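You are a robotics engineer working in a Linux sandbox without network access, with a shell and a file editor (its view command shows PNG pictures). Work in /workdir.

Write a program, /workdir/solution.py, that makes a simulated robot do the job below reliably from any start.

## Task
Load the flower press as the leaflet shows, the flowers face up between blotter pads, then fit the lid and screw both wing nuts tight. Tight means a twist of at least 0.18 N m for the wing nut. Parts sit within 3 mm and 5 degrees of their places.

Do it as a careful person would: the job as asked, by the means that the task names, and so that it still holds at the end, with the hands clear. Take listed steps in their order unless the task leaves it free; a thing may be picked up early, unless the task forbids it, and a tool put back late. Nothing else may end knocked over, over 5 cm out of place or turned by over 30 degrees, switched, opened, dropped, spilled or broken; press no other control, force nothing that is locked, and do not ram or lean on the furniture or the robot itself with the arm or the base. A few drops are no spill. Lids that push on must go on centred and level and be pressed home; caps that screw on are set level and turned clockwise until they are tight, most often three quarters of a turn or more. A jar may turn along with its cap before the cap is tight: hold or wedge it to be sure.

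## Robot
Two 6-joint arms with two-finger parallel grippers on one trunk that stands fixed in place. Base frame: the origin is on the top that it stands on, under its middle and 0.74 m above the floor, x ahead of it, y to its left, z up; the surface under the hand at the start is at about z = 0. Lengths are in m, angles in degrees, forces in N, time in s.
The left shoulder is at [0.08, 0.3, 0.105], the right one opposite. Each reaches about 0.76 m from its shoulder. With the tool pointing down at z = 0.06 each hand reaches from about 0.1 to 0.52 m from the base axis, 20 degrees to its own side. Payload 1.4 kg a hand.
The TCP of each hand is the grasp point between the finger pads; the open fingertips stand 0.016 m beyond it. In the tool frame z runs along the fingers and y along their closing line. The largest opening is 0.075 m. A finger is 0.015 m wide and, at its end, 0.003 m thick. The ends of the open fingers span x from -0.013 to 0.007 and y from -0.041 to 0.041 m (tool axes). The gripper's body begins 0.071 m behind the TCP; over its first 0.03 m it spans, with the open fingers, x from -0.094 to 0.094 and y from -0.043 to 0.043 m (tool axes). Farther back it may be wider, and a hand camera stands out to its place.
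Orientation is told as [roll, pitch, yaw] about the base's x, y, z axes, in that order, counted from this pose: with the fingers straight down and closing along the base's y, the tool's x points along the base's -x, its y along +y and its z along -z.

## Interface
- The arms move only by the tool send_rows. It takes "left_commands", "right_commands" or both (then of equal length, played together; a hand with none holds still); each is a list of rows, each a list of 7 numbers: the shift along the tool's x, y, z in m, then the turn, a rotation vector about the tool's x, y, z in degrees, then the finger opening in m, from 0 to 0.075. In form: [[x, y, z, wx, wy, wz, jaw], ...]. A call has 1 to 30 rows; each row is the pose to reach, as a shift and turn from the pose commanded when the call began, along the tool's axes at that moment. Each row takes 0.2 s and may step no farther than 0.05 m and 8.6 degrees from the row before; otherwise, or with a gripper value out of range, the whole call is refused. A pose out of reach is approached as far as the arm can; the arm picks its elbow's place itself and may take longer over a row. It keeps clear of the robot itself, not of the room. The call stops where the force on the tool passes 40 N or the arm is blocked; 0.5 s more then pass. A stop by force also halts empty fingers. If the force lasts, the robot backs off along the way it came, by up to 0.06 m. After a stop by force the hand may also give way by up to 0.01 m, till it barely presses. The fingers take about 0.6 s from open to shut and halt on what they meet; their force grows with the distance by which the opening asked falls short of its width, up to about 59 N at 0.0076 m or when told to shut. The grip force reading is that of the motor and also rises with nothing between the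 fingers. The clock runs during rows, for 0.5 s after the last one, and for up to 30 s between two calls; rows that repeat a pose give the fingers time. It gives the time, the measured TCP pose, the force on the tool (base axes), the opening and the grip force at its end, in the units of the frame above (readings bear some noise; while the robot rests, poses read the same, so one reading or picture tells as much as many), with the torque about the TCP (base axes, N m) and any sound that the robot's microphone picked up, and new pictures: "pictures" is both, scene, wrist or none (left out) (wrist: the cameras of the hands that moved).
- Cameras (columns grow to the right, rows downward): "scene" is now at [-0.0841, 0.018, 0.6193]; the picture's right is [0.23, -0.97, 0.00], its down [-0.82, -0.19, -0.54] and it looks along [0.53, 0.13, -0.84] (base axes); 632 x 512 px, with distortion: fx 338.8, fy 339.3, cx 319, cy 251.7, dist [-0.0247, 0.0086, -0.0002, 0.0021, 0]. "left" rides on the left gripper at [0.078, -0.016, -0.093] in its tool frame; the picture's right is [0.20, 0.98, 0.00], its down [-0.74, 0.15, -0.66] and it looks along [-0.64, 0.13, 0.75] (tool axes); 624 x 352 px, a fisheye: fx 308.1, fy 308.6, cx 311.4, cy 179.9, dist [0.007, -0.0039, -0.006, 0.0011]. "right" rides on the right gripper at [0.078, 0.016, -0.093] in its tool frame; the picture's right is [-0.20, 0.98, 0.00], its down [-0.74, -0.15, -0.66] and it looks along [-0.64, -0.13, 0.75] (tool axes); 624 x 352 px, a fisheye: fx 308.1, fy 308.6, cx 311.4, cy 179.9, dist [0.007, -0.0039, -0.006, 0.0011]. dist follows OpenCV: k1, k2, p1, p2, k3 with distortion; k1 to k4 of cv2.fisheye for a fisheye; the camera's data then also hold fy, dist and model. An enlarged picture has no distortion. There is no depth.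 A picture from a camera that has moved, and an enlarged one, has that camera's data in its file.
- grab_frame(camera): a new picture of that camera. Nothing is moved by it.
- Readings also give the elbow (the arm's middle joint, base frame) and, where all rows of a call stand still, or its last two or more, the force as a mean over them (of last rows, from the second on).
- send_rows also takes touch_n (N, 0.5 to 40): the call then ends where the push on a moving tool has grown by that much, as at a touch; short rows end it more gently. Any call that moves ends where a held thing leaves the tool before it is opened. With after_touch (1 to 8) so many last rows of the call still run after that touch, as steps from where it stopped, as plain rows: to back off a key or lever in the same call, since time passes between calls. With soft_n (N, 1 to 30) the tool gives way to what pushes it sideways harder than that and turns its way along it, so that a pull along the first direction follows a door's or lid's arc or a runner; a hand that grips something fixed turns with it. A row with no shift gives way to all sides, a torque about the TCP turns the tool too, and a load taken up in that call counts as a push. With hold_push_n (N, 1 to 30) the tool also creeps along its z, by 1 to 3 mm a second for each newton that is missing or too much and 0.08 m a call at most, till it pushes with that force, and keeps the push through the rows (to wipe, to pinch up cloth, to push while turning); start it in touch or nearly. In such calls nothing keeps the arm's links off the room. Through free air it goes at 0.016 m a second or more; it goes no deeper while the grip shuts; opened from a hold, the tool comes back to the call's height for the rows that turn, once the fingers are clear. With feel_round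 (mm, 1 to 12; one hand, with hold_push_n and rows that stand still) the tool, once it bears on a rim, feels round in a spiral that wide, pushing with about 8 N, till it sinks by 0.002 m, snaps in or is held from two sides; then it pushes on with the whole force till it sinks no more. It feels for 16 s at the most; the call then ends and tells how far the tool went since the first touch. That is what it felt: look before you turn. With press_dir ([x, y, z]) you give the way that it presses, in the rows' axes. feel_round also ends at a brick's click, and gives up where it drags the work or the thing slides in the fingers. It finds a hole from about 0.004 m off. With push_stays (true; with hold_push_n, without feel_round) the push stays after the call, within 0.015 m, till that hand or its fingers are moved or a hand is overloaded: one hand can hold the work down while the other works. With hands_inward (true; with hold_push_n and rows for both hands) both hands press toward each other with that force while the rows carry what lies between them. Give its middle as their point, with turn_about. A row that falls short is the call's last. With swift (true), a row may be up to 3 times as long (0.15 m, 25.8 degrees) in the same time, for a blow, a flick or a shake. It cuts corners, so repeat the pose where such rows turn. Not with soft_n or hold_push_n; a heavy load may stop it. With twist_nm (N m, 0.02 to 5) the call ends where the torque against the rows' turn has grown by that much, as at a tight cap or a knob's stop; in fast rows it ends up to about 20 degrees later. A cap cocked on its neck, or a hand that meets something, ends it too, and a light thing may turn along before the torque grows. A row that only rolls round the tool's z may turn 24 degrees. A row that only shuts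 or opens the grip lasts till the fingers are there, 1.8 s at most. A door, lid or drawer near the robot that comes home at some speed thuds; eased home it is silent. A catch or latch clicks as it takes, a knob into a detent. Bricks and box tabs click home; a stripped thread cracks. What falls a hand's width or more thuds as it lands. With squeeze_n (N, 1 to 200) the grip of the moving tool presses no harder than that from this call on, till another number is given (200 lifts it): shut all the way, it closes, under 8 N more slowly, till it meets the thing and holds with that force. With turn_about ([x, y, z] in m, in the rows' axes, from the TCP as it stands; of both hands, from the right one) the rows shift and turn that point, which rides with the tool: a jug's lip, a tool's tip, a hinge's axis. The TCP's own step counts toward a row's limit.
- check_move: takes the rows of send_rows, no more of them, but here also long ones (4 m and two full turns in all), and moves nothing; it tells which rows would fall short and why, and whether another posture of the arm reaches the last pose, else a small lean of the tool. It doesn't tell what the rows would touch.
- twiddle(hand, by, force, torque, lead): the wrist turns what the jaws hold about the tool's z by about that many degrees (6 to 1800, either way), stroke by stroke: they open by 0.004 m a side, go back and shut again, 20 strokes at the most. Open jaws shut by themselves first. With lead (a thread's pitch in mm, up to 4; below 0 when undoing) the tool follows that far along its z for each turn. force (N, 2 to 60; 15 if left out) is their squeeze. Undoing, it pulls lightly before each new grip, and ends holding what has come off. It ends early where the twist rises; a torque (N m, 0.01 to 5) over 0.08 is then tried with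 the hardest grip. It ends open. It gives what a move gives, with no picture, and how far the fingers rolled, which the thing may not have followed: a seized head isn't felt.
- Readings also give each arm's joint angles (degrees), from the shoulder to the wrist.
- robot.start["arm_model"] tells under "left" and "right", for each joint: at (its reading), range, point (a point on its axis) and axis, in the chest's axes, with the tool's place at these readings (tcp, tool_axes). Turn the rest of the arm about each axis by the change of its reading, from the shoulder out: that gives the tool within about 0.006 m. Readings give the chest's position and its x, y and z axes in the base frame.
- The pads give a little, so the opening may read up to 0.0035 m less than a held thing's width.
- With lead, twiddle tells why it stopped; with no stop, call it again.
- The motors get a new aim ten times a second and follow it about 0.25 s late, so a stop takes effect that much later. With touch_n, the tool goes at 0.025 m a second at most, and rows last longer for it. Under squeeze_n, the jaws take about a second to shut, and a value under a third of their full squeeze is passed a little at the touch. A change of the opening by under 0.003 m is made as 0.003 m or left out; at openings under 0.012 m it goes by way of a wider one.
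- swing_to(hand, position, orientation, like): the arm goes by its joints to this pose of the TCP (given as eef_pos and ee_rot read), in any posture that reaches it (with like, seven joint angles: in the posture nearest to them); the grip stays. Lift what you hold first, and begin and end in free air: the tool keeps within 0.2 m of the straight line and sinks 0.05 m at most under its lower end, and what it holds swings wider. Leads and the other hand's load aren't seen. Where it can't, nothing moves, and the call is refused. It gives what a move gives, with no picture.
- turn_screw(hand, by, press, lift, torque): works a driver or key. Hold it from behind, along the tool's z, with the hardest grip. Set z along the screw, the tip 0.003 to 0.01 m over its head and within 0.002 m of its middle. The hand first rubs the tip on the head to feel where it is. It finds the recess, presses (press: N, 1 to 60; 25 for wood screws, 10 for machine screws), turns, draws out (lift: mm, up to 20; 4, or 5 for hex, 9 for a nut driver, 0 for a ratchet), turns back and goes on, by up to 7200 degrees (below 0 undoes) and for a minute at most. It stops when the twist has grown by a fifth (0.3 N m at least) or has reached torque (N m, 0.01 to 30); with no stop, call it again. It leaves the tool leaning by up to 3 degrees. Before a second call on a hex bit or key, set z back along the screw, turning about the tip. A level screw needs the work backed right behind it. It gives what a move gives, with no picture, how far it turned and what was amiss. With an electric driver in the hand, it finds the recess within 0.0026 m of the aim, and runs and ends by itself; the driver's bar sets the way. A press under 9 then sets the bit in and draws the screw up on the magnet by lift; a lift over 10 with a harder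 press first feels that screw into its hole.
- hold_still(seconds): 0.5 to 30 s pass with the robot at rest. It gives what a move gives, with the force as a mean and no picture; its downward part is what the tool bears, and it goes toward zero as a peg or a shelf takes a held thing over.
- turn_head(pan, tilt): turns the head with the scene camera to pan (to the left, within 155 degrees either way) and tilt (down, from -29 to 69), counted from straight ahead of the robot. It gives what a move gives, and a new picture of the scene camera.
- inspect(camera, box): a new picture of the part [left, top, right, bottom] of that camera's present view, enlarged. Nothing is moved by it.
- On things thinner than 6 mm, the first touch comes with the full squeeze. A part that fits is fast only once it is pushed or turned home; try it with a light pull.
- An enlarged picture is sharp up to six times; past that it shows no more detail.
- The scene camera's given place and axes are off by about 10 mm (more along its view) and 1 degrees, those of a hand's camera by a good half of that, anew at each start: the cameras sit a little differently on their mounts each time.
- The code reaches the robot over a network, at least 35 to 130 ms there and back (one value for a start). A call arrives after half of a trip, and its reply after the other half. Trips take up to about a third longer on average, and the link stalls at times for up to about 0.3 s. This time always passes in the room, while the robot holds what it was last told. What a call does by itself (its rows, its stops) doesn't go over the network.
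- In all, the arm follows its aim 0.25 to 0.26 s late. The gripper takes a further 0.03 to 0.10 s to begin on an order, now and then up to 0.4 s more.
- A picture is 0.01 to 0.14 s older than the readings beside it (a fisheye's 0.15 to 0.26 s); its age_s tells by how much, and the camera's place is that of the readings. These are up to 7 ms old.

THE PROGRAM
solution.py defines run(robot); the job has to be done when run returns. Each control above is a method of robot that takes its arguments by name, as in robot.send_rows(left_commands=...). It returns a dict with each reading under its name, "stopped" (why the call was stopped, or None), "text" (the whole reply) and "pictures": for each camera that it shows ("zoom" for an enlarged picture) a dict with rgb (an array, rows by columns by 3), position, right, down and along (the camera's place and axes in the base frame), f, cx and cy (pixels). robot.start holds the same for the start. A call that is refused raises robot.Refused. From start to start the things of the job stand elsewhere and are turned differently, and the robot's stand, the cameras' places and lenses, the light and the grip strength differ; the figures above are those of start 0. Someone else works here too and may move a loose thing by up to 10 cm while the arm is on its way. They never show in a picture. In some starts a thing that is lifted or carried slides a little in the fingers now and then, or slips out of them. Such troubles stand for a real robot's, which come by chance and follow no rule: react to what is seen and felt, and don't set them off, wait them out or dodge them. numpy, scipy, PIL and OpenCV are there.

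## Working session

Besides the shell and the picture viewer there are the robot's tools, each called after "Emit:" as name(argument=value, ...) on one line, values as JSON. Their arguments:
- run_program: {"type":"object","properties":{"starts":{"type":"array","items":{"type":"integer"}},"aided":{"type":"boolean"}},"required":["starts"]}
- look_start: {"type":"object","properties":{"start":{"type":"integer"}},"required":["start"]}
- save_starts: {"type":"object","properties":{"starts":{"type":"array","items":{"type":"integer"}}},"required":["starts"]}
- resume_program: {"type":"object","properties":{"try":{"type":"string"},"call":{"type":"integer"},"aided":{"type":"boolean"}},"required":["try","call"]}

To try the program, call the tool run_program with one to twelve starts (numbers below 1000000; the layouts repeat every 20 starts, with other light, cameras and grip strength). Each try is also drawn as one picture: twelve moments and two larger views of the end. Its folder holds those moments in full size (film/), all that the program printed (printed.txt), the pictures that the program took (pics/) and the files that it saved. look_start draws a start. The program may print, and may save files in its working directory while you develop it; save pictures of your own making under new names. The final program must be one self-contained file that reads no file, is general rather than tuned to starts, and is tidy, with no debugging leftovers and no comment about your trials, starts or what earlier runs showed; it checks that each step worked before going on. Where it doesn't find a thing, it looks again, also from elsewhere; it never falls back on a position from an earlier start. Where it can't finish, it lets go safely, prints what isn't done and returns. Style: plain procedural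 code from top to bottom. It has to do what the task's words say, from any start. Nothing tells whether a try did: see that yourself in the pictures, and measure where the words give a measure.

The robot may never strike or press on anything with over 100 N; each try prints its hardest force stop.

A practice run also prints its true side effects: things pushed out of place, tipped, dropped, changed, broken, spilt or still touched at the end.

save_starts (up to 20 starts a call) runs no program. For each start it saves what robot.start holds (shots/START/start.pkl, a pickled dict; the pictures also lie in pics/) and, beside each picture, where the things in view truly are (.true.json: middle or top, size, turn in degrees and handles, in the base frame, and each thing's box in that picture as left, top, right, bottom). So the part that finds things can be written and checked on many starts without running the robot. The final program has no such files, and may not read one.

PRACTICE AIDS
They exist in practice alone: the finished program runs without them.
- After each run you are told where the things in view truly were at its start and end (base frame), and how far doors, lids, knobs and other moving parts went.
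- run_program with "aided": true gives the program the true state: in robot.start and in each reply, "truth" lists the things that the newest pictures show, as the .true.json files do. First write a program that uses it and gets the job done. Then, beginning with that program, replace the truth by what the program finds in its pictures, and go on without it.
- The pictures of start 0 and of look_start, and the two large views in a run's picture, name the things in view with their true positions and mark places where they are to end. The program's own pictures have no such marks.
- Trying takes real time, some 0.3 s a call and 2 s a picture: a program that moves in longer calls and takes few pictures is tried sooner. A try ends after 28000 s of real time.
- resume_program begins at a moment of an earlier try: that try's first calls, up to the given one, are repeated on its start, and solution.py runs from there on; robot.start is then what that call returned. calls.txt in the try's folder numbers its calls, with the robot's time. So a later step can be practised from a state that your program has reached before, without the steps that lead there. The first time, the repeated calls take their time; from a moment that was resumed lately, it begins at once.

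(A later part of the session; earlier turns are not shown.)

```bash
cd /workdir && cat src/00_head.py src/10_geom.py src/20_arm.py
```

```text
"""Loads the flower press as its leaflet shows, fits the lid and screws both wing nuts tight.

The arms' readings are off by some degrees, so the program first calibrates arms and cameras on the
parts, whose shapes it knows. The left hand then does the work at the press; the right hand passes
it the flowers that lie beyond its reach.
"""
from types import SimpleNamespace as Bag

import cv2
import numpy as np
from scipy.ndimage import gaussian_filter1d, map_coordinates
from scipy.optimize import least_squares, nnls
from scipy.spatial import cKDTree
from scipy.spatial.transform import Rotation

DEG = np.pi / 180
UP = np.array([0.0, 0.0, 1.0])

# The kit, in metres. Slabs are given as half length, half width and thickness.
LAYERS = ("yellow", "purple", "pink")
SLAB = {"base": (0.105, 0.040, 0.015), "pad": (0.100, 0.028, 0.006), "lid": (0.105, 0.029, 0.012)}
BOARD_TOP = 0.008
RESTING_TOP = {"base": 0.023, "pad": 0.022, "lid": 0.020}
BOLT_X, BOLT_R, BOLT_TOP, HOLE_R = 0.083, 0.003, 0.096, 0.0042
SPOT_PITCH, SPOT_R = 0.048, 0.02075
FLOWER_R, FLOWER_H, HEART_R, HEART_Z = 0.019, 0.009, 0.0052, 0.0073
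FLOWER_RINGS = ((0.0194, 0.002), (0.01825, 0.0058))
HUB_R, HUB_H, WING_HALF = 0.0073, 0.0085, 0.0015
WING = ((0.0074, 0.0018), (0.0134, 0.0045), (0.0165, 0.0131), (0.0163, 0.0166), (0.010, 0.0181), (0.0061, 0.0099))

# The robot.
JOINTS = [0, 1, 3, 4, 5, 6]
TIP = 0.016
FINGER_END = (0.0055, 0.002)
WRIST = (-0.0445, 0.0, -0.166)
OPEN = 0.075
TRAVEL_Z = 0.128

# Friction and play are mastered by bringing each joint to rest from the same side, the way of RUN_UP.
RUN_UP = np.array([1.0, 1.0, 1.0, -1.0, 1.0, 1.0])
LEAD = np.array([0.7, 0.6, 0.5, 0.5, 0.8, 1.0]) * DEG
SHORT = np.array([0.03, 0.08, 0.05, 0.05, 0.05, 0.05]) * DEG
SIDEWAYS = np.array([True, False, False, False, True, True])

job = Bag()


class Trouble(Exception):
    """A step that could not be done."""


class Mishap(Exception):
    """An attempt that went wrong and may be made again."""


# ---------------------------------------------------------------- geometry

def spin(vector):
    return cv2.Rodrigues(np.array(vector, float))[0]


def spin_vector(R):
    axis = np.array([R[2, 1] - R[1, 2], R[0, 2] - R[2, 0], R[1, 0] - R[0, 1]]) / 2
    sine, cosine = np.linalg.norm(axis), (R[0, 0] + R[1, 1] + R[2, 2] - 1) / 2
    if sine < 1e-4:
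        return axis if cosine > 0 else cv2.Rodrigues(np.ascontiguousarray(R))[0].ravel()
    return axis * np.arctan2(sine, cosine) / sine


def pose(R=np.eye(3), p=(0, 0, 0)):
    T = np.eye(4)
    T[:3, :3], T[:3, 3] = R, p
    return T


def inverse(T):
    return pose(T[:3, :3].T, -T[:3, :3].T @ T[:3, 3])


def apply(T, points):
    return np.asarray(points, float) @ T[:3, :3].T + T[:3, 3]


def nudged(T, twist):
    """The pose shifted, and turned about its own origin, along the base's axes."""
    return pose(spin(twist[3:]) @ T[:3, :3], T[:3, 3] + twist[:3])


def gap(goal, T):
    return np.r_[goal[:3, 3] - T[:3, 3], spin_vector(goal[:3, :3] @ T[:3, :3].T)]


def raised(T, dz):
    return pose(T[:3, :3], T[:3, 3] + dz * UP)


def level(x, y, z, yaw):
    return pose(spin(yaw * UP), (x, y, z))


def heading(T):
    return np.arctan2(T[1, 0], T[0, 0])


def facing(T):
    """The way that a hand's camera faces."""
    return np.arctan2(-T[0, 1], T[1, 1])


def tilt(T):
    return np.arccos(min(1.0, abs(T[2, 2])))


def wrap(angle, period=2 * np.pi):
    return (angle + period / 2) % period - period / 2


def unit(v):
    return v / (np.linalg.norm(v, axis=-1, keepdims=True) + 1e-12)


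def apart(a, b):
    return float(np.hypot(a[0] - b[0], a[1] - b[1]))


def squared(axes):
    U, _, V = np.linalg.svd(np.array(axes, float).T)
    return U @ V


def hand_axes(yaw, lean=0.0, roll=0.0):
    """Fingers down, the hand's camera facing along yaw; lean swings the fingertips that way."""
    return spin(yaw * UP) @ spin([0, -lean, 0]) @ spin([roll, 0, 0]) @ np.diag([-1.0, 1.0, -1.0])


# ---------------------------------------------------------------- arms

# An arm's errors: joint offsets, sag for each metre of lever, the camera's twist, the stand's shift and tilt.
ERROR_MEAN = np.r_[np.zeros(6), np.array([1, 0, 4, 5]) * DEG, np.zeros(11)]
ERROR_SPREAD = np.r_[np.full(6, 2 * DEG), np.array([1, 1.5, 3, 3]) * DEG, np.full(3, 0.004), np.full(3, 0.8 * DEG),
                     np.full(3, 0.008), np.full(2, 1 * DEG)]
PLAY = np.array([0.2, 0, 0, 0.2, 0.2, 0.2]) * DEG


def make_arm(name, start):
    """An arm as it truly stands; its model is the arm as readings and commands take it."""
    given, chest = start["arm_model"][name], np.array(start["chest position"])
    model = Bag(zero=np.array(given["at"])[JOINTS] * DEG, points=np.array(given["point"])[JOINTS] + chest,
                axes=unit(np.array(given["axis"])[JOINTS]),
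                home=pose(squared(given["tool_axes"]), np.array(given["tcp"]) + chest))
    arm = Bag(name=name, model=model, zero=model.zero, limits=np.array(given["range"])[JOINTS] * DEG,
              command=model.home, motor=model.zero.copy(), slack=np.zeros(6),
              lag=np.array([[-0.6, -1.6, -1.2, -1.0, -0.9, -1.1], [0.55, 1.1, 1.1, 1.0, 1.0, 1.1]]) * DEG,
              mount=inverse(model.home) @ camera_pose(start["pictures"][name]),
              lens=lens_of(start["pictures"][name]), jaw=OPEN, width=OPEN, tint=None, reply={}, tips=[], in_step=True,
              parked=False, primed=False)
    set_errors(arm, ERROR_MEAN.copy())
    return arm


def stand(arm, errors):
    foot = pose(p=arm.model.points[0])
    return nudged(foot, np.r_[errors[16:21], 0]) @ inverse(foot)


def set_errors(arm, errors):
    T = stand(arm, errors)
    arm.errors, arm.home = errors, T @ arm.model.home
    arm.points, arm.axes = apply(T, arm.model.points), arm.model.axes @ T[:3, :3].T
    arm.eye = nudged(arm.mount, errors[10:16])


def chain(arm, q):
    """The tool's pose at these joint angles, and each joint's place and axis."""
    R, p, places, axes = np.eye(3), np.zeros(3), [], []
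    for point, axis, turn in zip(arm.points, arm.axes, q - arm.zero):
        places.append(R @ point + p)
        axes.append(R @ axis)
        R = R @ spin(axis * turn)
        p = places[-1] - R @ point
    return pose(R, p) @ arm.home, np.array(places), np.array(axes)


def jacobian(point, places, axes):
    return np.vstack([np.cross(axes, point - places).T, axes.T])


def solve(arm, T, seed):
    """The joint angles nearest to the seed that give this pose, or None."""
    q = seed.copy()
    for _ in range(40):
        here, places, axes = chain(arm, q)
        miss = gap(T, here)
        if np.abs(miss).max() < 2e-6:
            return q
        J = jacobian(here[:3, 3], places, axes)
        step = np.linalg.solve(J.T @ J + 1e-6 * np.eye(6), J.T @ miss)
        q += step * min(1.0, 0.4 / np.abs(step).max())
    return None


def bend(arm, q, errors):
    """By how much the links stand off their motors, play aside."""
    T, places, axes = chain(arm.model, q)
    lever = np.cross(axes[1:5], apply(T, (-0.02, 0, -0.06)) - places[1:5]) @ -UP
    return errors[:6] + np.r_[0, errors[6:10] * lever, 0]


def links(arm, motor, slack, errors):
    return motor + bend(arm, motor, errors) + PLAY * slack


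def posture(arm):
    return links(arm, arm.motor, arm.slack, arm.errors)


def tool(arm):
    """Where the tool truly is."""
    return chain(arm, posture(arm))[0]


def within_limits(arm, q, margin=2.5 * DEG):
    motor = q - arm.errors[:6]
    return bool(np.all(motor > arm.limits[:, 0] + margin) and np.all(motor < arm.limits[:, 1] - margin)
                and motor[2] > 24 * DEG)


def azimuth(arm, place):
    return np.arctan2(place[1] - arm.points[0][1], place[0] - arm.points[0][0])


def reach(arm, T, margin=2.5 * DEG):
    """The elbow-up posture for a pose of the tool, or None if the arm cannot take it."""
    wrist, camera = apply(T, [WRIST, (0.1, 0, -0.09)])
    if apart(wrist, arm.points[0]) < 0.145 + 0.2 * margin or apart(camera, arm.points[0]) < 0.075 + 0.2 * margin:
        return None
    way, sense = azimuth(arm, wrist), np.sign(arm.axes[[0, 5], 2])
    seed = np.array([way * sense[0], 0.3, 1.5, 1.3, np.pi / 2, wrap(facing(T) - way) * sense[1]])
    q = solve(arm, T, seed)
    return q if q is not None and within_limits(arm, q, margin) else None


def leaned(arm, T, most, point=(0, 0, TIP), margin=2.5 * DEG):
    """The pose, leaned outward about a point of the tool no more than the arm needs; or None."""
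    pivot = apply(T, point)
    axis = unit(np.cross(pivot - arm.points[0], UP))
    for lean in np.arange(0, most + 1e-6, 1.5 * DEG):
        R = spin(axis * lean) @ T[:3, :3]
        candidate = pose(R, pivot - R @ point)
        if reach(arm, candidate, margin) is not None:
            return candidate
    return None


def read_pose(reply, name):
    roll, pitch, yaw = np.array(reply[name + "_ee_rot"]) * DEG
    return pose(hand_axes(yaw, -pitch, roll), reply[name + "_eef_pos"])


def take_reading(arm, reply):
    rough = np.array(reply[arm.name + "_joint angles"])[JOINTS] * DEG
    picture = (reply.get("pictures") or {}).get(arm.name)
    read = camera_pose(picture) @ inverse(arm.mount) if picture else read_pose(reply, arm.name)
    motor = solve(arm.model, read, rough)
    if motor is None or np.abs(motor - rough).max() > 0.5 * DEG:
        motor = rough
    arm.slack = np.clip(arm.slack - (motor - arm.motor) / PLAY.max(), -1, 1)
    arm.motor, arm.width, arm.reply = motor, reply[arm.name + "_width"], reply


def send(arm, commands, jaws=None, **options):
    """Plays joint commands as rows, with more rows between those that lie too far apart."""
    jaws = [arm.jaw] * len(commands) if jaws is None else jaws
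    steps, last, arm.parked, arm.primed = [], arm.command, False, False
    for q, jaw in zip(commands, jaws):
        T = chain(arm.model, np.clip(q, arm.limits[:, 0] + 0.1 * DEG, arm.limits[:, 1] - 0.1 * DEG))[0]
        way = gap(T, last)
        turn = spin_vector(last[:3, :3].T @ T[:3, :3])
        widest = 23 if np.linalg.norm(way[:3]) < 1e-6 and np.hypot(*turn[:2]) < 1e-5 else 8.4
        count = int(max(np.linalg.norm(way[:3]) / 0.048, np.linalg.norm(turn) / (widest * DEG))) + 1
        steps += [(nudged(last, way * k / count), jaw) for k in range(1, count + 1)]
        last = T
    for first in range(0, len(steps), 30):
        rows, begin = [], arm.command
        for T, jaw in steps[first:first + 30]:
            local = inverse(arm.command) @ T
            rows.append([float(v) for v in (*local[:3, 3], *spin_vector(local[:3, :3]) / DEG, jaw)])
        extra = {k: v for k, v in options.items() if k != "pictures" or first + 30 >= len(steps)}
        reply = job.robot.send_rows(**{arm.name + "_commands": rows}, **extra)
        arm.command, arm.jaw = T, jaw
        take_reading(arm, reply)
        if reply["stopped"] or any("out of reach" in key for key in reply):
            arm.command = nearest_on_way([begin] + [T for T, _ in steps[first:first + 30]], read_pose(reply, arm.name))
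            arm.in_step = False
            return False
    return True


def nearest_on_way(way, T):
    """Where a stop leaves the command: on the rows' line, as far along as the tool got."""
    poses = [nudged(a, gap(b, a) * share) for a, b in zip(way, way[1:]) for share in np.linspace(0, 1, 11)]
    return min(poses, key=lambda P: np.linalg.norm(gap(P, T) * [1, 1, 1, 0.1, 0.1, 0.1]))


def get_in_step(arm):
    """After a stop, makes sure of the commanded pose by naming it outright. It needs free air."""
    if not arm.in_step:
        T = chain(arm.model, arm.motor + lag_along(arm, 0))[0]
        angles = Rotation.from_matrix(T[:3, :3] @ hand_axes(0)).as_euler("xyz", degrees=True)
        try:
            take_reading(arm, job.robot.swing_to(hand=arm.name, position=T[:3, 3].tolist(), orientation=angles.tolist()))
            arm.command, arm.in_step = T, True
        except job.robot.Refused:
            pass


def motor_for(arm, q, direction):
    """The motor angles that bring the links to q, coming along the direction."""
    return q - bend(arm, q - arm.errors[:6], arm.errors) + PLAY * direction


def lag_along(arm, direction):
    """How far a command must lead its motor to overcome friction; midway for a joint at rest."""
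    return arm.lag.mean(0) + direction * (arm.lag[1] - arm.lag[0]) / 2


def commands_for(arm, path):
    """Joint commands that make the links follow a path in spite of friction and play."""
    commands, at, motor, direction = [], posture(arm), arm.motor, np.zeros(6)
    for q in path:
        moves = np.abs(q - at) > 0.08 * DEG
        direction = np.where(moves, np.sign(q - at), direction)
        motor = np.where(moves, motor_for(arm, q, direction), motor)
        at = np.where(moves, q, at)
        commands.append(motor + lag_along(arm, direction))
    return commands, motor, direction


def route(arm, start, goal, step):
    """Postures from one to another, with the tool on a straight line."""
    a, b = chain(arm, start)[0], chain(arm, goal)[0]
    count = int(max(np.linalg.norm(b[:3, 3] - a[:3, 3]) / step, np.abs(goal - start).max() / (7.5 * DEG))) + 1
    path = []
    for share in np.arange(1, count + 1) / count:
        rough = start + share * (goal - start)
        q = solve(arm, pose(chain(arm, rough)[0][:3, :3], a[:3, 3] + share * (b[:3, 3] - a[:3, 3])), rough)
        path.append(q if q is not None and within_limits(arm, q, 1.5 * DEG) else rough)
    return path


def run_up(arm, q):
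    """Commands that back every joint off and bring it to q from the same side as always."""
    motor = motor_for(arm, q, RUN_UP)
    back = motor - RUN_UP * 0.9 * DEG + lag_along(arm, -RUN_UP)
    end = motor + lag_along(arm, RUN_UP)
    ramp = [end - RUN_UP * short * DEG for short in (0.9, 0.6, 0.3, 0, 0, 0)]
    return [back, back] + ramp + [motor + lag_along(arm, 0)], motor


def learn_lag(arm, motor, direction, rate):
    miss = np.clip(motor - arm.motor, -0.5 * DEG, 0.5 * DEG)
    arm.lag[0] += rate * miss * (direction < 0)
    arm.lag[1] += rate * miss * (direction > 0)


def posture_for(arm, T):
    q = reach(arm, T, 1.2 * DEG)
    if q is None:
        raise Mishap("the %s hand cannot reach %s" % (arm.name, T[:3, 3].round(3)))
    return q


def play(arm, commands, jaw=None, **options):
    if not send(arm, commands, None if jaw is None else [jaw] * len(commands), **options):
        raise Mishap(arm.reply["stopped"] or "the %s hand fell short" % arm.name)


def move(arm, goals, step=0.035, exact=False, **options):
    """Takes the tool through these poses. An exact move ends with a run-up, which needs free air."""
    path, q = [], posture(arm)
    for T in goals:
        goal = posture_for(arm, T)
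        path += route(arm, q, goal, step)
        q = goal
    if exact:
        ending, motor = run_up(arm, q)
        play(arm, commands_for(arm, path[:-1])[0] + ending, **options)
        arm.slack, arm.primed = -RUN_UP, True
        learn_lag(arm, motor, RUN_UP, 0.6)
    else:
        commands, motor, direction = commands_for(arm, path)
        play(arm, commands + [commands[-1]] * 2 + [motor + lag_along(arm, 0)], **options)


def above(arm, goal, rise):
    """A pose over the goal from which every joint comes to it the way of the run-up."""
    q = posture_for(arm, goal)
    lead = RUN_UP * (q - posture_for(arm, raised(goal, rise)))
    return chain(arm, q - RUN_UP * np.maximum(lead, LEAD))[0]


def glide(arm, way):
    """Turns the joints on by these angles the way of the run-up, first those that move the tool sideways."""
    way = np.where(way > 0.04 * DEG, way, 0)
    motor, commands = arm.motor, []
    for part in (way * SIDEWAYS, way * ~SIDEWAYS) if way.max() > DEG else (way,):
        motor, last = motor + RUN_UP * part, np.minimum(part, 0.9 * DEG)
        shares = np.linspace(1, 0, int(np.ceil((part - last).max() / DEG)) + 1)[1:]
        shorts = [last + share * (part - last) for share in shares]
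        shorts += [np.minimum(last, short * DEG) for short in (0.6, 0.3) if short * DEG < last.max()] + [0, 0, 0]
        commands += [motor + lag_along(arm, RUN_UP * (part > 0)) - RUN_UP * short for short in shorts]
    play(arm, commands + [motor + lag_along(arm, 0)])
    arm.primed = True
    if np.abs(motor - arm.motor).max() < 0.7 * DEG:
        learn_lag(arm, motor, RUN_UP * (way > 0), 0.4)


def approach(arm, goal, tolerance, rise=0.012, point=(0, 0, TIP), span=0.02):
    """Brings a point that rides with the tool down to its goal; span is the lever on which yaw counts."""
    weights, work, q = np.array([1, 1, 0.7, 0.015, 0.015, span]), pose(p=point), posture_for(arm, goal)
    for attempt in range(5):
        if attempt or not arm.primed or min(RUN_UP * (q - posture(arm))) < -0.05 * DEG:
            lift = goal[2, 3] + rise - tool(arm)[2, 3]
            move(arm, [raised(tool(arm), lift)] * int(lift > 0.004) + [above(arm, goal, rise)], 0.006, exact=True)
        step = RUN_UP * (motor_for(arm, q, RUN_UP) - arm.motor) - SHORT
        for glides in range(6):
            glide(arm, step)
            T, places, axes = chain(arm, posture(arm))
            miss = weights * gap(goal @ work, T @ work)
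            dbg("   glide", (step / DEG).round(2), mm(miss / weights))
            if miss[2] < (-0.003 if glides else -0.007):
                raise Mishap("the hand has landed on something")
            if np.linalg.norm(miss) < tolerance:
                return
            J = weights[:, None] * jacobian((T @ work)[:3, 3], places, axes) * RUN_UP
            step = nnls(np.vstack([J, np.diag([0.03, 0.06, 0.06, 0.02, 0.015, 0.005])]), np.r_[miss, np.zeros(6)])[0]
            step[step < 0.045 * DEG] = 0
            if np.linalg.norm(J @ step - miss) > min(0.8 * np.linalg.norm(miss), 1.2 * tolerance):
                break
        if np.linalg.norm(miss) < tolerance * (1.25 + 0.25 * attempt):
            return
    raise Mishap("the hand would not come to its place")


def way_up(arm, T, z):
    """Poses that lift the tool to a height; straight up for as long as the arm can."""
    radial = (T[:3, 3] - arm.points[0]) * [1, 1, 0]
    easier, pull, way = unit(radial) * np.sign(0.25 - np.linalg.norm(radial)), 0.0, []
    for dz in np.linspace(0, z - T[2, 3], max(0, int((z - T[2, 3]) / 0.028 + 0.85)) + 1)[1:]:
        for more in np.arange(0, 0.12, 0.008):
            lifted = pose(T[:3, :3], T[:3, 3] + dz * UP + (pull + more) * easier)
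            if reach(arm, lifted) is not None:
                way, pull = way + [lifted], pull + more
                break
    return way


def travel(arm, goal, height=None, **options):
    """Goes up, across and down to the goal."""
    height = job.travel_z if height is None else height
    move(arm, way_up(arm, tool(arm), height) + way_up(arm, goal, height)[::-1] + [goal], **options)


def set_jaw(arm, opening, **options):
    """Opens or shuts the fingers with the arm at rest."""
    take_reading(arm, job.robot.send_rows(**{arm.name + "_commands": [[0.0] * 6 + [opening]] * 2}, **options))
    arm.jaw = opening
    return arm.width


def park(arm):
    """Takes the hand to its own side, out of the scene camera's way."""
    side = np.sign(arm.points[0][1])
    x, y = arm.points[0][:2] + ((0.10, 0.20) if side > 0 else (0.22, -0.10))
    goal = pose(hand_axes(35 * DEG if side > 0 else 0), (x, y, job.travel_z))
    if not arm.parked:
        travel(arm, goal, step=0.04)
        arm.parked = True
```

```bash
cd /workdir && cat src/30_cam.py src/40_edges.py src/45_small.py
```

```text
# ---------------------------------------------------------------- pictures

def camera_pose(picture):
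    return pose(squared([picture["right"], picture["down"], picture["along"]]), picture["position"])


def project(view, points):
    """The pixels at which points of the base frame show."""
    lens = view.lens
    x, y, z = np.moveaxis((np.asarray(points, float) - view.T[:3, 3]) @ view.T[:3, :3], -1, 0)
    if lens.get("model") == "fisheye":
        radius = np.hypot(x, y) + 1e-12
        angle = np.minimum(np.arctan2(radius, z), 1.5)
        scale = angle * np.polyval([*lens["dist"][::-1], 1], angle ** 2) / radius
        u, v = x * scale, y * scale
    else:
        u, v = x / np.maximum(z, 1e-3), y / np.maximum(z, 1e-3)
        if "dist" in lens:
            k1, k2, p1, p2, k3 = lens["dist"]
            r2 = np.minimum(u * u + v * v, 4)
            scale = 1 + r2 * (k1 + r2 * (k2 + r2 * k3))
            u, v = (u * scale + 2 * p1 * u * v + p2 * (r2 + 2 * u * u),
                    v * scale + p1 * (r2 + 2 * v * v) + 2 * p2 * u * v)
    return np.stack([lens["cx"] + lens["f"] * u, lens["cy"] + lens.get("fy", lens["f"]) * v], -1).clip(-3e3, 3e3)


def sample(image, pixels, outside=0.0):
    grid = pixels.reshape(len(pixels), -1, 2).astype(np.float32)
    values = cv2.remap(image, grid[..., 0], grid[..., 1], cv2.INTER_LINEAR,
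                       borderMode=cv2.BORDER_CONSTANT, borderValue=(outside,) * 4)
    return values.reshape(pixels.shape[:-1] + image.shape[2:])


def lens_of(picture):
    return {"size": np.shape(picture["rgb"])[:2], **{k: v for k, v in picture.items() if k != "rgb"}}


def make_view(picture, T, tint):
    """A picture with its camera's pose, and two hue maps that count from the board's colour."""
    rgb = np.asarray(picture["rgb"], np.float32) + 4
    log = np.log(rgb)
    tint = (0, 0) if tint is None else tint
    view = Bag(lens=lens_of(picture), T=T, rgb=rgb,
               red=log[..., 0] - log[..., 1] - np.float32(tint[0]),
               yellow=log[..., 1] - log[..., 2] - np.float32(tint[1]),
               light=rgb.mean(2), clear=np.ones(rgb.shape[:2], np.float32))
    view.clear[:3] = view.clear[-3:] = view.clear[:, :3] = view.clear[:, -3:] = 0
    return view


def hide(view, corners, margin=3):
    """Marks the part of the picture that a convex body covers."""
    corners = np.asarray(corners)
    share = np.linspace(0, 1, 5)[:, None, None, None]
    points = (corners[:, None] * share + corners[None] * (1 - share)).reshape(-1, 3)
    hull = cv2.convexHull(project(view, points).round().astype(np.int32))
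    view.clear = view.clear.copy()
    cv2.fillConvexPoly(view.clear, hull, 0)
    cv2.polylines(view.clear, [hull], True, 0, 2 * margin + 1)


def finger_parts(width):
    """Convex pieces of both fingers, in the tool's frame."""
    rings = np.array([(16, -5.2, 5.5, 0, 3.2), (-3, -20, 5.5, 0, 6), (-24, -34.5, 6.5, 1, 12),
                      (-47.5, -45.5, 7, 3, 22), (-77.5, -25, 9, 6, 29)]) / 1000
    return [np.array([(x, side * (width / 2 + y), z) for z, back, front, inner, outer in rings[k:k + 2]
                      for x in (back, front) for y in (inner, outer)]) for side in (-1, 1) for k in range(4)]


def hand_view(arm, points=None):
    """What the hand's camera sees now; enlarged round the points if there are any."""
    camera = tool(arm) @ arm.eye
    if points is not None:
        picture = job.robot.inspect(camera=arm.name, box=zoom_box(arm.lens, camera, points))["pictures"]["zoom"]
    else:
        picture = (arm.reply.get("pictures") or job.robot.grab_frame(camera=arm.name)["pictures"])[arm.name]
    view = make_view(picture, camera, arm.tint)
    for part in finger_parts(arm.width):
        hide(view, apply(tool(arm), part), 2 + round(picture["f"] / 300) if arm.tips else 18)
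    return view


def zoom_box(lens, camera, points):
    pixels = project(Bag(lens=lens, T=camera), points)
    height, width = lens["size"]
    low, high = pixels.min(0).clip(0, [width - 20, height - 20]), pixels.max(0).clip(20, [width, height])
    return [int(low[0]), int(low[1]), int(high[0]), int(high[1])]


def scene_view(points):
    """An enlarged picture from the scene camera that takes in these points."""
    camera = nudged(job.scene_given, job.scene_errors)
    picture = job.robot.inspect(camera="scene", box=zoom_box(job.scene_lens, camera, points))["pictures"]["zoom"]
    view = make_view(picture, camera, job.scene_tint)
    for arm in job.arms:
        T, places, _ = chain(arm, posture(arm))
        spine = [arm.points[0] * [1, 1, 0], *places[1:5], T[:3, 3] - 0.06 * T[:3, 2]]
        for a, b in zip(spine, spine[1:]):
            hide(view, np.vstack([box_corners(0.03, 0.03, -0.03, 0.03) + end for end in (a, b)]))
        for part in finger_parts(arm.width) + [box_corners(0.1, 0.045, -0.11, -0.07)]:
            hide(view, apply(T, part))
    return view


def box_corners(half_x, half_y, low, high):
    return np.array([(x, y, z) for x in (-half_x, half_x) for y in (-half_y, half_y) for z in (low, high)])


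def ground_grid(centre, half_x, half_y, z, cell):
    xs, ys = np.arange(-half_x, half_x + 1e-9, cell), np.arange(-half_y, half_y + 1e-9, cell)
    return np.stack(np.broadcast_arrays(centre[0] + xs[:, None], centre[1] + ys[None], z), -1)


def ramp(values, low, high):
    return np.clip((values - low) / (high - low), 0, 1).astype(np.float32)


def likeness(view, kind):
    """From 0 to 1, how much each pixel has the colour of this kind of thing."""
    red, yellow = (cv2.GaussianBlur(channel, (0, 0), 0.8) for channel in (view.red, view.yellow))
    if kind == "pad":
        return ramp(red + 0.5 * yellow, -0.09, -0.19) * ramp(yellow, -0.6, -0.45)
    if kind in ("base", "lid"):
        return ramp(red, 0.07, 0.15) * ramp(yellow, -0.15, -0.02) * ramp(yellow - red, 0.4, 0.2)
    if kind == "board":
        return ramp(np.abs(red), 0.08, 0.04) * ramp(np.abs(yellow), 0.14, 0.08)
    if kind == "green":
        return ramp(red, -0.25, -0.4) * ramp(yellow, -0.2, -0.05)
    if kind == "brass":
        return ramp(yellow - 0.5 * red, 0.15, 0.35)
    rosy = ramp(red - 0.45 * yellow, 0.16, 0.3) * ramp(yellow, -0.12, -0.28)
    if kind == "purple":
        return rosy * ramp(red + 0.4 * yellow, 0.07, 0.01)
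    if kind == "pink":
        return rosy * ramp(red + 0.4 * yellow, 0.01, 0.07)
    return ramp(yellow - red, 0.18, 0.42)


# ---------------------------------------------------------------- fitting known shapes to pictures

# An edge point holds: place, direction along the edge, direction across it, rounding and its look.
PALE_ENDS, DARK_LINE, RED_ENDS, LIGHT_ENDS = range(4)
SEARCH = (14, 10, 6, 4, 2.5, 2)
WIDE_SEARCH = (24, 16, 10, 6, 4, 2.5, 2)


def straight(a, b, across, look, step=0.005, rounding=0.0):
    a, b = np.array(a, float), np.array(b, float)
    count = max(2, round(np.linalg.norm(b - a) / step))
    return np.array([[*a + (b - a) * (k + 0.5) / count, *unit(b - a), *across, rounding, look]
                     for k in range(count)])


def oval(centre, rx, ry, count, look, inward=False, yaw=0.0):
    angle = (np.arange(count) + 0.5) * 2 * np.pi / count
    cos, sin, zero = np.cos(angle), np.sin(angle), np.zeros(count)
    R = spin(yaw * UP).T
    return np.c_[np.c_[rx * cos, ry * sin, zero] @ R + centre, unit(np.c_[-rx * sin, ry * cos, zero]) @ R,
                 unit(np.c_[ry * cos, rx * sin, zero]) @ R * (-1 if inward else 1), zero, zero + look]


def placed(T, edges):
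    R = T[:3, :3].T
    return np.c_[apply(T, edges[:, :3]), edges[:, 3:6] @ R, edges[:, 6:9] @ R, edges[:, 9:]]


def slab_edges(kind, camera, bolts_from=0.0, holes=True):
    """The edges of a slab, from the middle of its top, as a camera at this place sees them."""
    length, width, thick = SLAB[kind]
    inset, bevel = (0.0002, 0.0) if kind == "pad" else (0.0016, 0.0015)
    parts = []
    for out, far, along, half in (((1, 0, 0), length, (0, 1, 0), width), ((0, 1, 0), width, (1, 0, 0), length)):
        for sign in (-1, 1):
            out_, along_ = sign * np.array(out, float), (half - 0.005) * np.array(along, float)
            near = kind != "pad" and camera @ out_ > far
            middle = (far - inset) * out_ - (thick - bevel if near else bevel) * UP
            parts.append(straight(middle - along_, middle + along_, out_, PALE_ENDS if kind == "pad" else RED_ENDS,
                                  0.006 if half > 0.05 else 0.003, bevel))
    if kind == "pad":
        parts += [oval((k * SPOT_PITCH, 0, 0), SPOT_R, SPOT_R, 28, DARK_LINE) for k in (-1, 0, 1)]
    if kind != "base" and holes:
        parts += [oval((k * BOLT_X, 0, -0.7 * bevel), HOLE_R, HOLE_R, 10, LIGHT_ENDS, True) for k in (-1, 1)]
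    if kind == "lid":
        for x, size in ((-0.04, 0.008), (0.0, 0.012), (0.04, 0.008)):
            for yaw in np.arange(8) * 45 * DEG:
                centre = (x + size * np.cos(yaw), size * np.sin(yaw), 0)
                parts.append(oval(centre, 0.5 * size, 0.24 * size, 4, LIGHT_ENDS, True, yaw))
    if kind == "base":
        for x in (-BOLT_X, BOLT_X):
            across = unit(np.cross(UP, camera - (x, 0, 0)))
            top = BOLT_TOP - RESTING_TOP["base"] - 0.002
            parts += [straight((x, 0, min(bolts_from + 0.003, top - 0.005)), (x, 0, top), side * across,
                               RED_ENDS, 0.005, -0.9 * BOLT_R) for side in (-1, 1)]
    return np.vstack(parts)


def outline_points(view, edges):
    """Where edges lie as seen from the camera: a rounded edge shows at its silhouette."""
    side = unit(np.cross(edges[:, 3:6], edges[:, :3] - view.T[:3, 3]))
    side *= np.sign((side * edges[:, 6:9]).sum(1))[:, None]
    return edges[:, :3] + edges[:, 9:10] * side, side


def find_edges(view, edges, search):
    """For each edge point, the pixel nearby at which the picture shows such an edge."""
    points, side = outline_points(view, edges)
    pixel = project(view, points)
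    along = unit(project(view, points + 1e-4 * edges[:, 3:6]) - pixel)
    normal = along[:, ::-1] * [-1, 1]
    normal *= np.sign(((project(view, points + 1e-4 * side) - pixel) * normal).sum(1))[:, None]
    offsets = np.arange(-search - 4, search + 4.1, 0.5)
    grid = (pixel[:, None, None] + offsets[None, :, None, None] * normal[:, None, None]
            + np.array([-1.2, 0, 1.2])[None, None, :, None] * along[:, None, None])
    look = edges[:, 10].astype(int)
    profile = np.choose(look[:, None], [sample(channel, grid, 1.0).mean(2)
                                        for channel in (view.rgb[..., 2], view.light, view.red, view.light)])
    brightness = np.where(look[:, None] == RED_ENDS, 1.0, gaussian_filter1d(profile, 4, axis=1))
    response = np.where(look[:, None] == DARK_LINE, gaussian_filter1d(profile, 2.0, axis=1, order=2, truncate=6),
                        -gaussian_filter1d(profile, 2.0, axis=1, order=1))
    strength = response / brightness / np.array([0.015, 0.002, 0.008, 0.015])[look][:, None]
    peak = (response > np.roll(response, 1, 1)) & (response >= np.roll(response, -1, 1)) & (np.abs(offsets) <= search)
    score = np.where(peak & (strength > 1), np.minimum(strength, 3 + 0.1 * strength), 0)
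    score *= np.exp(-0.5 * (offsets / search) ** 2)
    rows, best = np.arange(len(edges)), score.argmax(1).clip(1, len(offsets) - 2)
    before, top, after = (response[rows, best + k] for k in (-1, 0, 1))
    shift = offsets[best] + 0.25 * np.clip((before - after) / np.minimum(before - 2 * top + after, -1e-9), -1, 1)
    found = pixel + shift[:, None] * normal
    visible = sample(view.clear, pixel[:, None])[:, 0] > 0.99
    usable = visible & (score[rows, best] > 0) & (sample(view.clear, found[:, None])[:, 0] > 0.99)
    return points, found, normal, usable, visible


def fit_shape(view, T, edges, spread, searches):
    """Fits a shape's pose to the picture. Spread is how far the first guess may be off, as a twist."""
    guess, prior = T, np.diag(1 / np.asarray(spread, float) ** 2)
    for search in searches:
        points, found, normal, usable, visible = find_edges(view, placed(T, edges), search)
        if usable.sum() < 12:
            return Bag(T=guess, share=0.0, count=0, information=prior * 0)
        local = apply(inverse(T), points[usable])
        found, normal, scale = found[usable], normal[usable], max(0.5, search / 4)
        for _ in range(4):
            points = apply(T, local)
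            pixel = project(view, points)
            miss = ((found - pixel) * normal).sum(1)
            slope = np.stack([((project(view, points + 1e-5 * axis) - pixel) * normal).sum(1) / 1e-5
                              for axis in np.eye(3)], 1)
            J = np.c_[slope, np.cross(points - T[:3, 3], slope)]
            weight = 1 / (1 + (miss / scale) ** 2) / (2 * scale) ** 2
            information = J.T @ (weight[:, None] * J)
            T = nudged(T, np.linalg.solve(information + prior, J.T @ (weight * miss) + prior @ gap(guess, T)))
    count = int((np.abs(miss) < 1.0).sum())
    return Bag(T=T, share=count / visible.sum(), count=count, information=information)


def fit_slab(view, kind, T, spread, searches=SEARCH, **options):
    edges = slab_edges(kind, apply(inverse(T), view.T[:3, 3]), **options)
    return fit_shape(view, T, edges, spread, searches)


def slab_candidates(view, kind, centre, half_x, half_y, z, count, yaws=np.arange(0, 180, 4) * DEG):
    """The poses at which a slab's colour and size fit the picture best."""
    cell = 0.003
    length, width, thick = SLAB[kind]
    grid = ground_grid(centre, half_x + 0.12, half_y + 0.12, z - (0 if kind == "pad" else thick / 2), cell)
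    pixels = project(view, grid)
    evidence = (2 * sample(likeness(view, kind), pixels) - 1) * sample(view.clear, pixels)
    offsets = ground_grid((0, 0), 0.126, 0.126, 0, cell)
    scores = []
    for yaw in yaws:
        local = np.abs(offsets @ spin(yaw * UP))
        beyond = np.maximum(local[..., 0] - length, local[..., 1] - width - (0 if kind == "pad" else 0.004))
        inside, rim, ring = beyond < 0, (beyond < 0) & (beyond > -0.01), (beyond > 0) & (beyond < 0.01)
        kernel = 0.25 * inside / inside.sum() + 0.25 * rim / rim.sum() - 0.5 * ring / ring.sum()
        scores.append(cv2.filter2D(evidence, -1, kernel.astype(np.float32), borderType=cv2.BORDER_CONSTANT))
    best, turn = np.max(scores, 0), np.argmax(scores, 0)
    best[(np.abs(grid[..., :2] - centre[:2]) > (half_x, half_y)).any(-1)] = -1
    poses = []
    while len(poses) < count and best.max() > 0.15:
        at = np.unravel_index(best.argmax(), best.shape)
        poses.append(level(*grid[at][:2], z, yaws[turn[at]]))
        best[np.linalg.norm(grid - grid[at], axis=-1) < 0.045] = -1
    return poses


# ---------------------------------------------------------------- flowers and nuts in pictures

def ring(radius, z, count=48):
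    angle = np.arange(count) * 2 * np.pi / count
    return np.c_[radius * np.cos(angle), radius * np.sin(angle), np.full(count, z)]


def flower_parts():
    """A flower as a convex cloud of points, from the middle of its underside."""
    return [np.vstack([ring(radius, z) for radius, z in FLOWER_RINGS])]


def nut_parts():
    """A nut's hub and wings as convex clouds of points, from the middle of its underside."""
    corners = np.array(WING)
    outline = np.vstack([np.linspace(a, b, 4, endpoint=False) for a, b in zip(corners, np.roll(corners, -1, 0))])
    wings = [np.array([(side * x, y, z) for x, z in outline for y in (-WING_HALF, WING_HALF)]) for side in (-1, 1)]
    return [np.vstack([ring(HUB_R, 0), ring(HUB_R, HUB_H)])] + wings


def signed_distance(mask):
    """Pixels from the mask's edge, below zero inside."""
    mask = mask.astype(np.uint8)
    inside, outside = (cv2.distanceTransform(m, cv2.DIST_L2, cv2.DIST_MASK_PRECISE) for m in (mask, 1 - mask))
    return cv2.GaussianBlur(np.where(mask, 0.5 - inside, outside - 0.5).astype(np.float32), (0, 0), 1)


def grown(mask, pixels):
    """The mask grown by a round margin; shrunk if that is below zero."""
    if pixels < 0:
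        return ~grown(~mask, -pixels)
    return cv2.distanceTransform((~mask).astype(np.uint8), cv2.DIST_L2, cv2.DIST_MASK_PRECISE) <= pixels


def pixels_per_mm(view, place):
    return 0.001 * view.lens["f"] / np.linalg.norm(place - view.T[:3, 3])


def covered(view, parts, T):
    """The pixels that a shape covers."""
    mask = np.zeros(view.clear.shape, np.uint8)
    for part in parts:
        hull = cv2.convexHull((project(view, apply(T, part)) * 16).astype(np.int32))
        cv2.fillConvexPoly(mask, hull, 1, shift=4)
    return mask > 0


def silhouette(view, parts, T):
    """The points of a shape that lie on its outline and are in plain view."""
    pixels = [project(view, apply(T, part)) for part in parts]
    hulls = [cv2.convexHull(p.astype(np.float32)) for p in pixels]
    points, pixels = np.vstack(parts), np.vstack(pixels)
    depth = np.max([[cv2.pointPolygonTest(hull, (float(u), float(v)), True) for u, v in pixels] for hull in hulls], 0)
    return points[(depth < 0.05) & (sample(view.clear, pixels[:, None])[:, 0] > 0.99)]


def fit_outline(view, mask, parts, T, spread, anchor=None):
    """Fits a shape's pose to a mask; an anchor is a point of the shape and the pixel where it shows."""
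    per_mm = pixels_per_mm(view, T[:3, 3])
    distance, spread, x = signed_distance(mask) / per_mm, np.asarray(spread, float), np.zeros(6)

    def beyond(x, points):
        pixels = project(view, apply(nudged(T, x * spread), points))
        return map_coordinates(distance, pixels.T[::-1], order=1, mode="nearest")

    def misses(x, points, scale):
        miss = beyond(x, points) / scale
        extra = [] if anchor is None else (project(view, apply(nudged(T, x * spread), anchor[0])) - anchor[1]) / per_mm
        return np.r_[0.7 * miss / (1 + miss ** 2) ** 0.4, 4 * np.array(extra), x]

    for scale in (2.0, 1.0, 0.5, 0.35):
        points = silhouette(view, parts, nudged(T, x * spread))
        if len(points) < 10:
            return Bag(T=T, cover=0.0, snug=0.0)
        x = least_squares(misses, x, args=(points, scale), method="lm", xtol=1e-3).x
    shape = covered(view, parts, nudged(T, x * spread)) & (view.clear > 0)
    return Bag(T=nudged(T, x * spread), cover=(shape & mask).sum() / max(1, shape.sum()),
               snug=np.mean(np.abs(beyond(x, points)) < 0.8))


def patch_near(view, kind, place, radius, low, high):
    """The patch of a colour that lies in an upright cylinder, without threads and specks."""
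    region = covered(view, [np.vstack([ring(radius, low), ring(radius, high)])], pose(p=place))
    mask = (likeness(view, kind) > 0.5) & region & (view.clear > 0)
    if kind in LAYERS:
        mask |= (likeness(view, "green") > 0.5) & region & (view.clear > 0)
    thread = 0.35 * pixels_per_mm(view, place)
    mask = grown(grown(mask, -thread), thread) & mask
    count, labels = cv2.connectedComponents(mask.astype(np.uint8))
    core = covered(view, [ring(0.55 * radius, (low + high) / 2)], pose(p=place))
    inner = np.bincount(labels[core & mask], minlength=count)
    return (inner > 0.1 * inner.max())[labels]


def filled(mask):
    """The mask without its holes."""
    contours = cv2.findContours(mask.astype(np.uint8), cv2.RETR_EXTERNAL, cv2.CHAIN_APPROX_SIMPLE)[0]
    return cv2.drawContours(np.zeros(mask.shape, np.uint8), contours, -1, 1, -1) > 0


def find_heart(view, colour, T, squash, mask):
    """The pixel at the middle of a flower's heart, a smooth disc of another hue; None if it does not show."""
    per_mm, middle = pixels_per_mm(view, T[:3, 3]), project(view, apply(T, HEART_Z * UP))
    half = int(9 * per_mm)
    light = np.log(cv2.GaussianBlur(view.light, (0, 0), max(0.8, 0.2 * per_mm)))
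    rough = np.minimum(np.hypot(*np.gradient(light)) * per_mm, 0.3)
    hue = view.red - 0.3 * view.yellow if colour == "yellow" else 0.3 * view.yellow

    def disc(scale):
        kernel = np.zeros((2 * half + 1,) * 2, np.uint8)
        outline = project(view, apply(T, ring(scale * HEART_R, HEART_Z) @ squash)) - middle + half
        return cv2.fillConvexPoly(kernel, (16 * outline).astype(np.int32), 1, shift=4).astype(np.float32)

    def mean(image, kernel):
        return cv2.filter2D(image * view.clear, -1, kernel) / (cv2.filter2D(view.clear, -1, kernel) + 1)

    inner, rim, outer = disc(0.8), disc(1.2) - disc(0.9), disc(1.5) - disc(1.05)
    score = mean(rough, rim) - 2 * mean(rough, inner) + mean(hue, disc(1.0)) - mean(hue, outer)
    score *= covered(view, [ring(0.011, HEART_Z)], T) & grown(mask, -4 * per_mm)
    shown = cv2.filter2D(view.clear, -1, disc(1.0) / disc(1.0).sum())
    row, column = np.unravel_index((score * (shown > 0.3)).argmax(), score.shape)
    return np.array([column, row], float) if score[row, column] > 0.07 and shown[row, column] > 0.85 else None


def fit_flower(view, colour, T, spread, squash=np.eye(3)):
    """Fits a flower by the tips of its petals and by its heart, or by its green back if it lies face down."""
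    per_mm = pixels_per_mm(view, T[:3, 3])
    mask = patch_near(view, colour, T[:3, 3], FLOWER_R + 0.008, -0.004, 0.009)
    if mask.sum() < 150 * per_mm ** 2:
        return Bag(T=T, cover=0.0, snug=0.0, face_down=False, anchored=False)
    mask = filled(grown(grown(mask, 8 * per_mm), -8 * per_mm))
    petals, back = flower_parts()[0] @ squash, mask & (likeness(view, "green") > 0.5)
    face_down = back.sum() > 120 * per_mm ** 2
    if face_down:
        petals, anchor = petals * (1, 1, -1) + FLOWER_H * UP, (FLOWER_H * UP, np.argwhere(back).mean(0)[::-1])
    else:
        heart = find_heart(view, colour, T, squash, mask)
        anchor = None if heart is None else (HEART_Z * UP, heart)
    fit = fit_outline(view, mask, [petals], T, spread, anchor)
    fit.face_down, fit.anchored = face_down, anchor is not None
    return fit


def fit_nut(view, T, spread, any_yaw=False):
    """Fits a wing nut; its turn is first sought all round if that is not known."""
    mask = filled(patch_near(view, "brass", T[:3, 3], 0.022, -0.002, 0.02))
    parts = nut_parts()
    if any_yaw and mask.any():
        middle = ground_point(view, (columns.mean(), rows.mean()), T[2, 3] + 0.007)
        T = max((level(*middle[:2], T[2, 3], yaw) for yaw in np.arange(0, 180, 10) * DEG),
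                key=lambda guess: (covered(view, parts, guess) & mask).sum() / (covered(view, parts, guess) | mask).sum())
    return fit_outline(view, mask, parts, T, spread)


def ground_point(view, pixel, z):
    """The point at this height that shows at a pixel of an enlarged picture."""
    lens = view.lens
    ray = view.T[:3, :3] @ ((pixel[0] - lens["cx"]) / lens["f"], (pixel[1] - lens["cy"]) / lens["f"], 1)
    return view.T[:3, 3] + ray * (z - view.T[2, 3]) / ray[2]


def spots(view, kind, centre, half, z, radius, least):
    """Places where a round patch of a colour and size stands out, the plainest first."""
    cell = 0.002
    grid = ground_grid(centre, half[0] + 0.04, half[1] + 0.04, z, cell)
    pixels = project(view, grid)
    image = likeness(view, kind)
    if kind in LAYERS:
        image = np.maximum(image, filled(image > 0.5).astype(np.float32))
    evidence = sample(image * view.clear, pixels)
    if kind == "brass":
        evidence[grown(cv2.blur(evidence, (31, 31)) > 0.7, 22)] = 0
    reach_ = np.linalg.norm(ground_grid((0, 0), 0.036, 0.036, 0, cell), axis=-1)
    inside, around = reach_ < radius, (reach_ > radius + 0.005) & (reach_ < radius + 0.012)
    score = cv2.filter2D(evidence, -1, (inside / inside.sum() - 1.2 * around / around.sum()).astype(np.float32))
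    score[(np.abs(grid[..., :2] - centre[:2]) > half).any(-1)] = 0
    places = []
    while score.max() > least:
        at = np.unravel_index(score.argmax(), score.shape)
        places.append(Bag(p=grid[at], score=float(score[at])))
        score[np.linalg.norm(grid - grid[at], axis=-1) < 0.03] = 0
    return places
```

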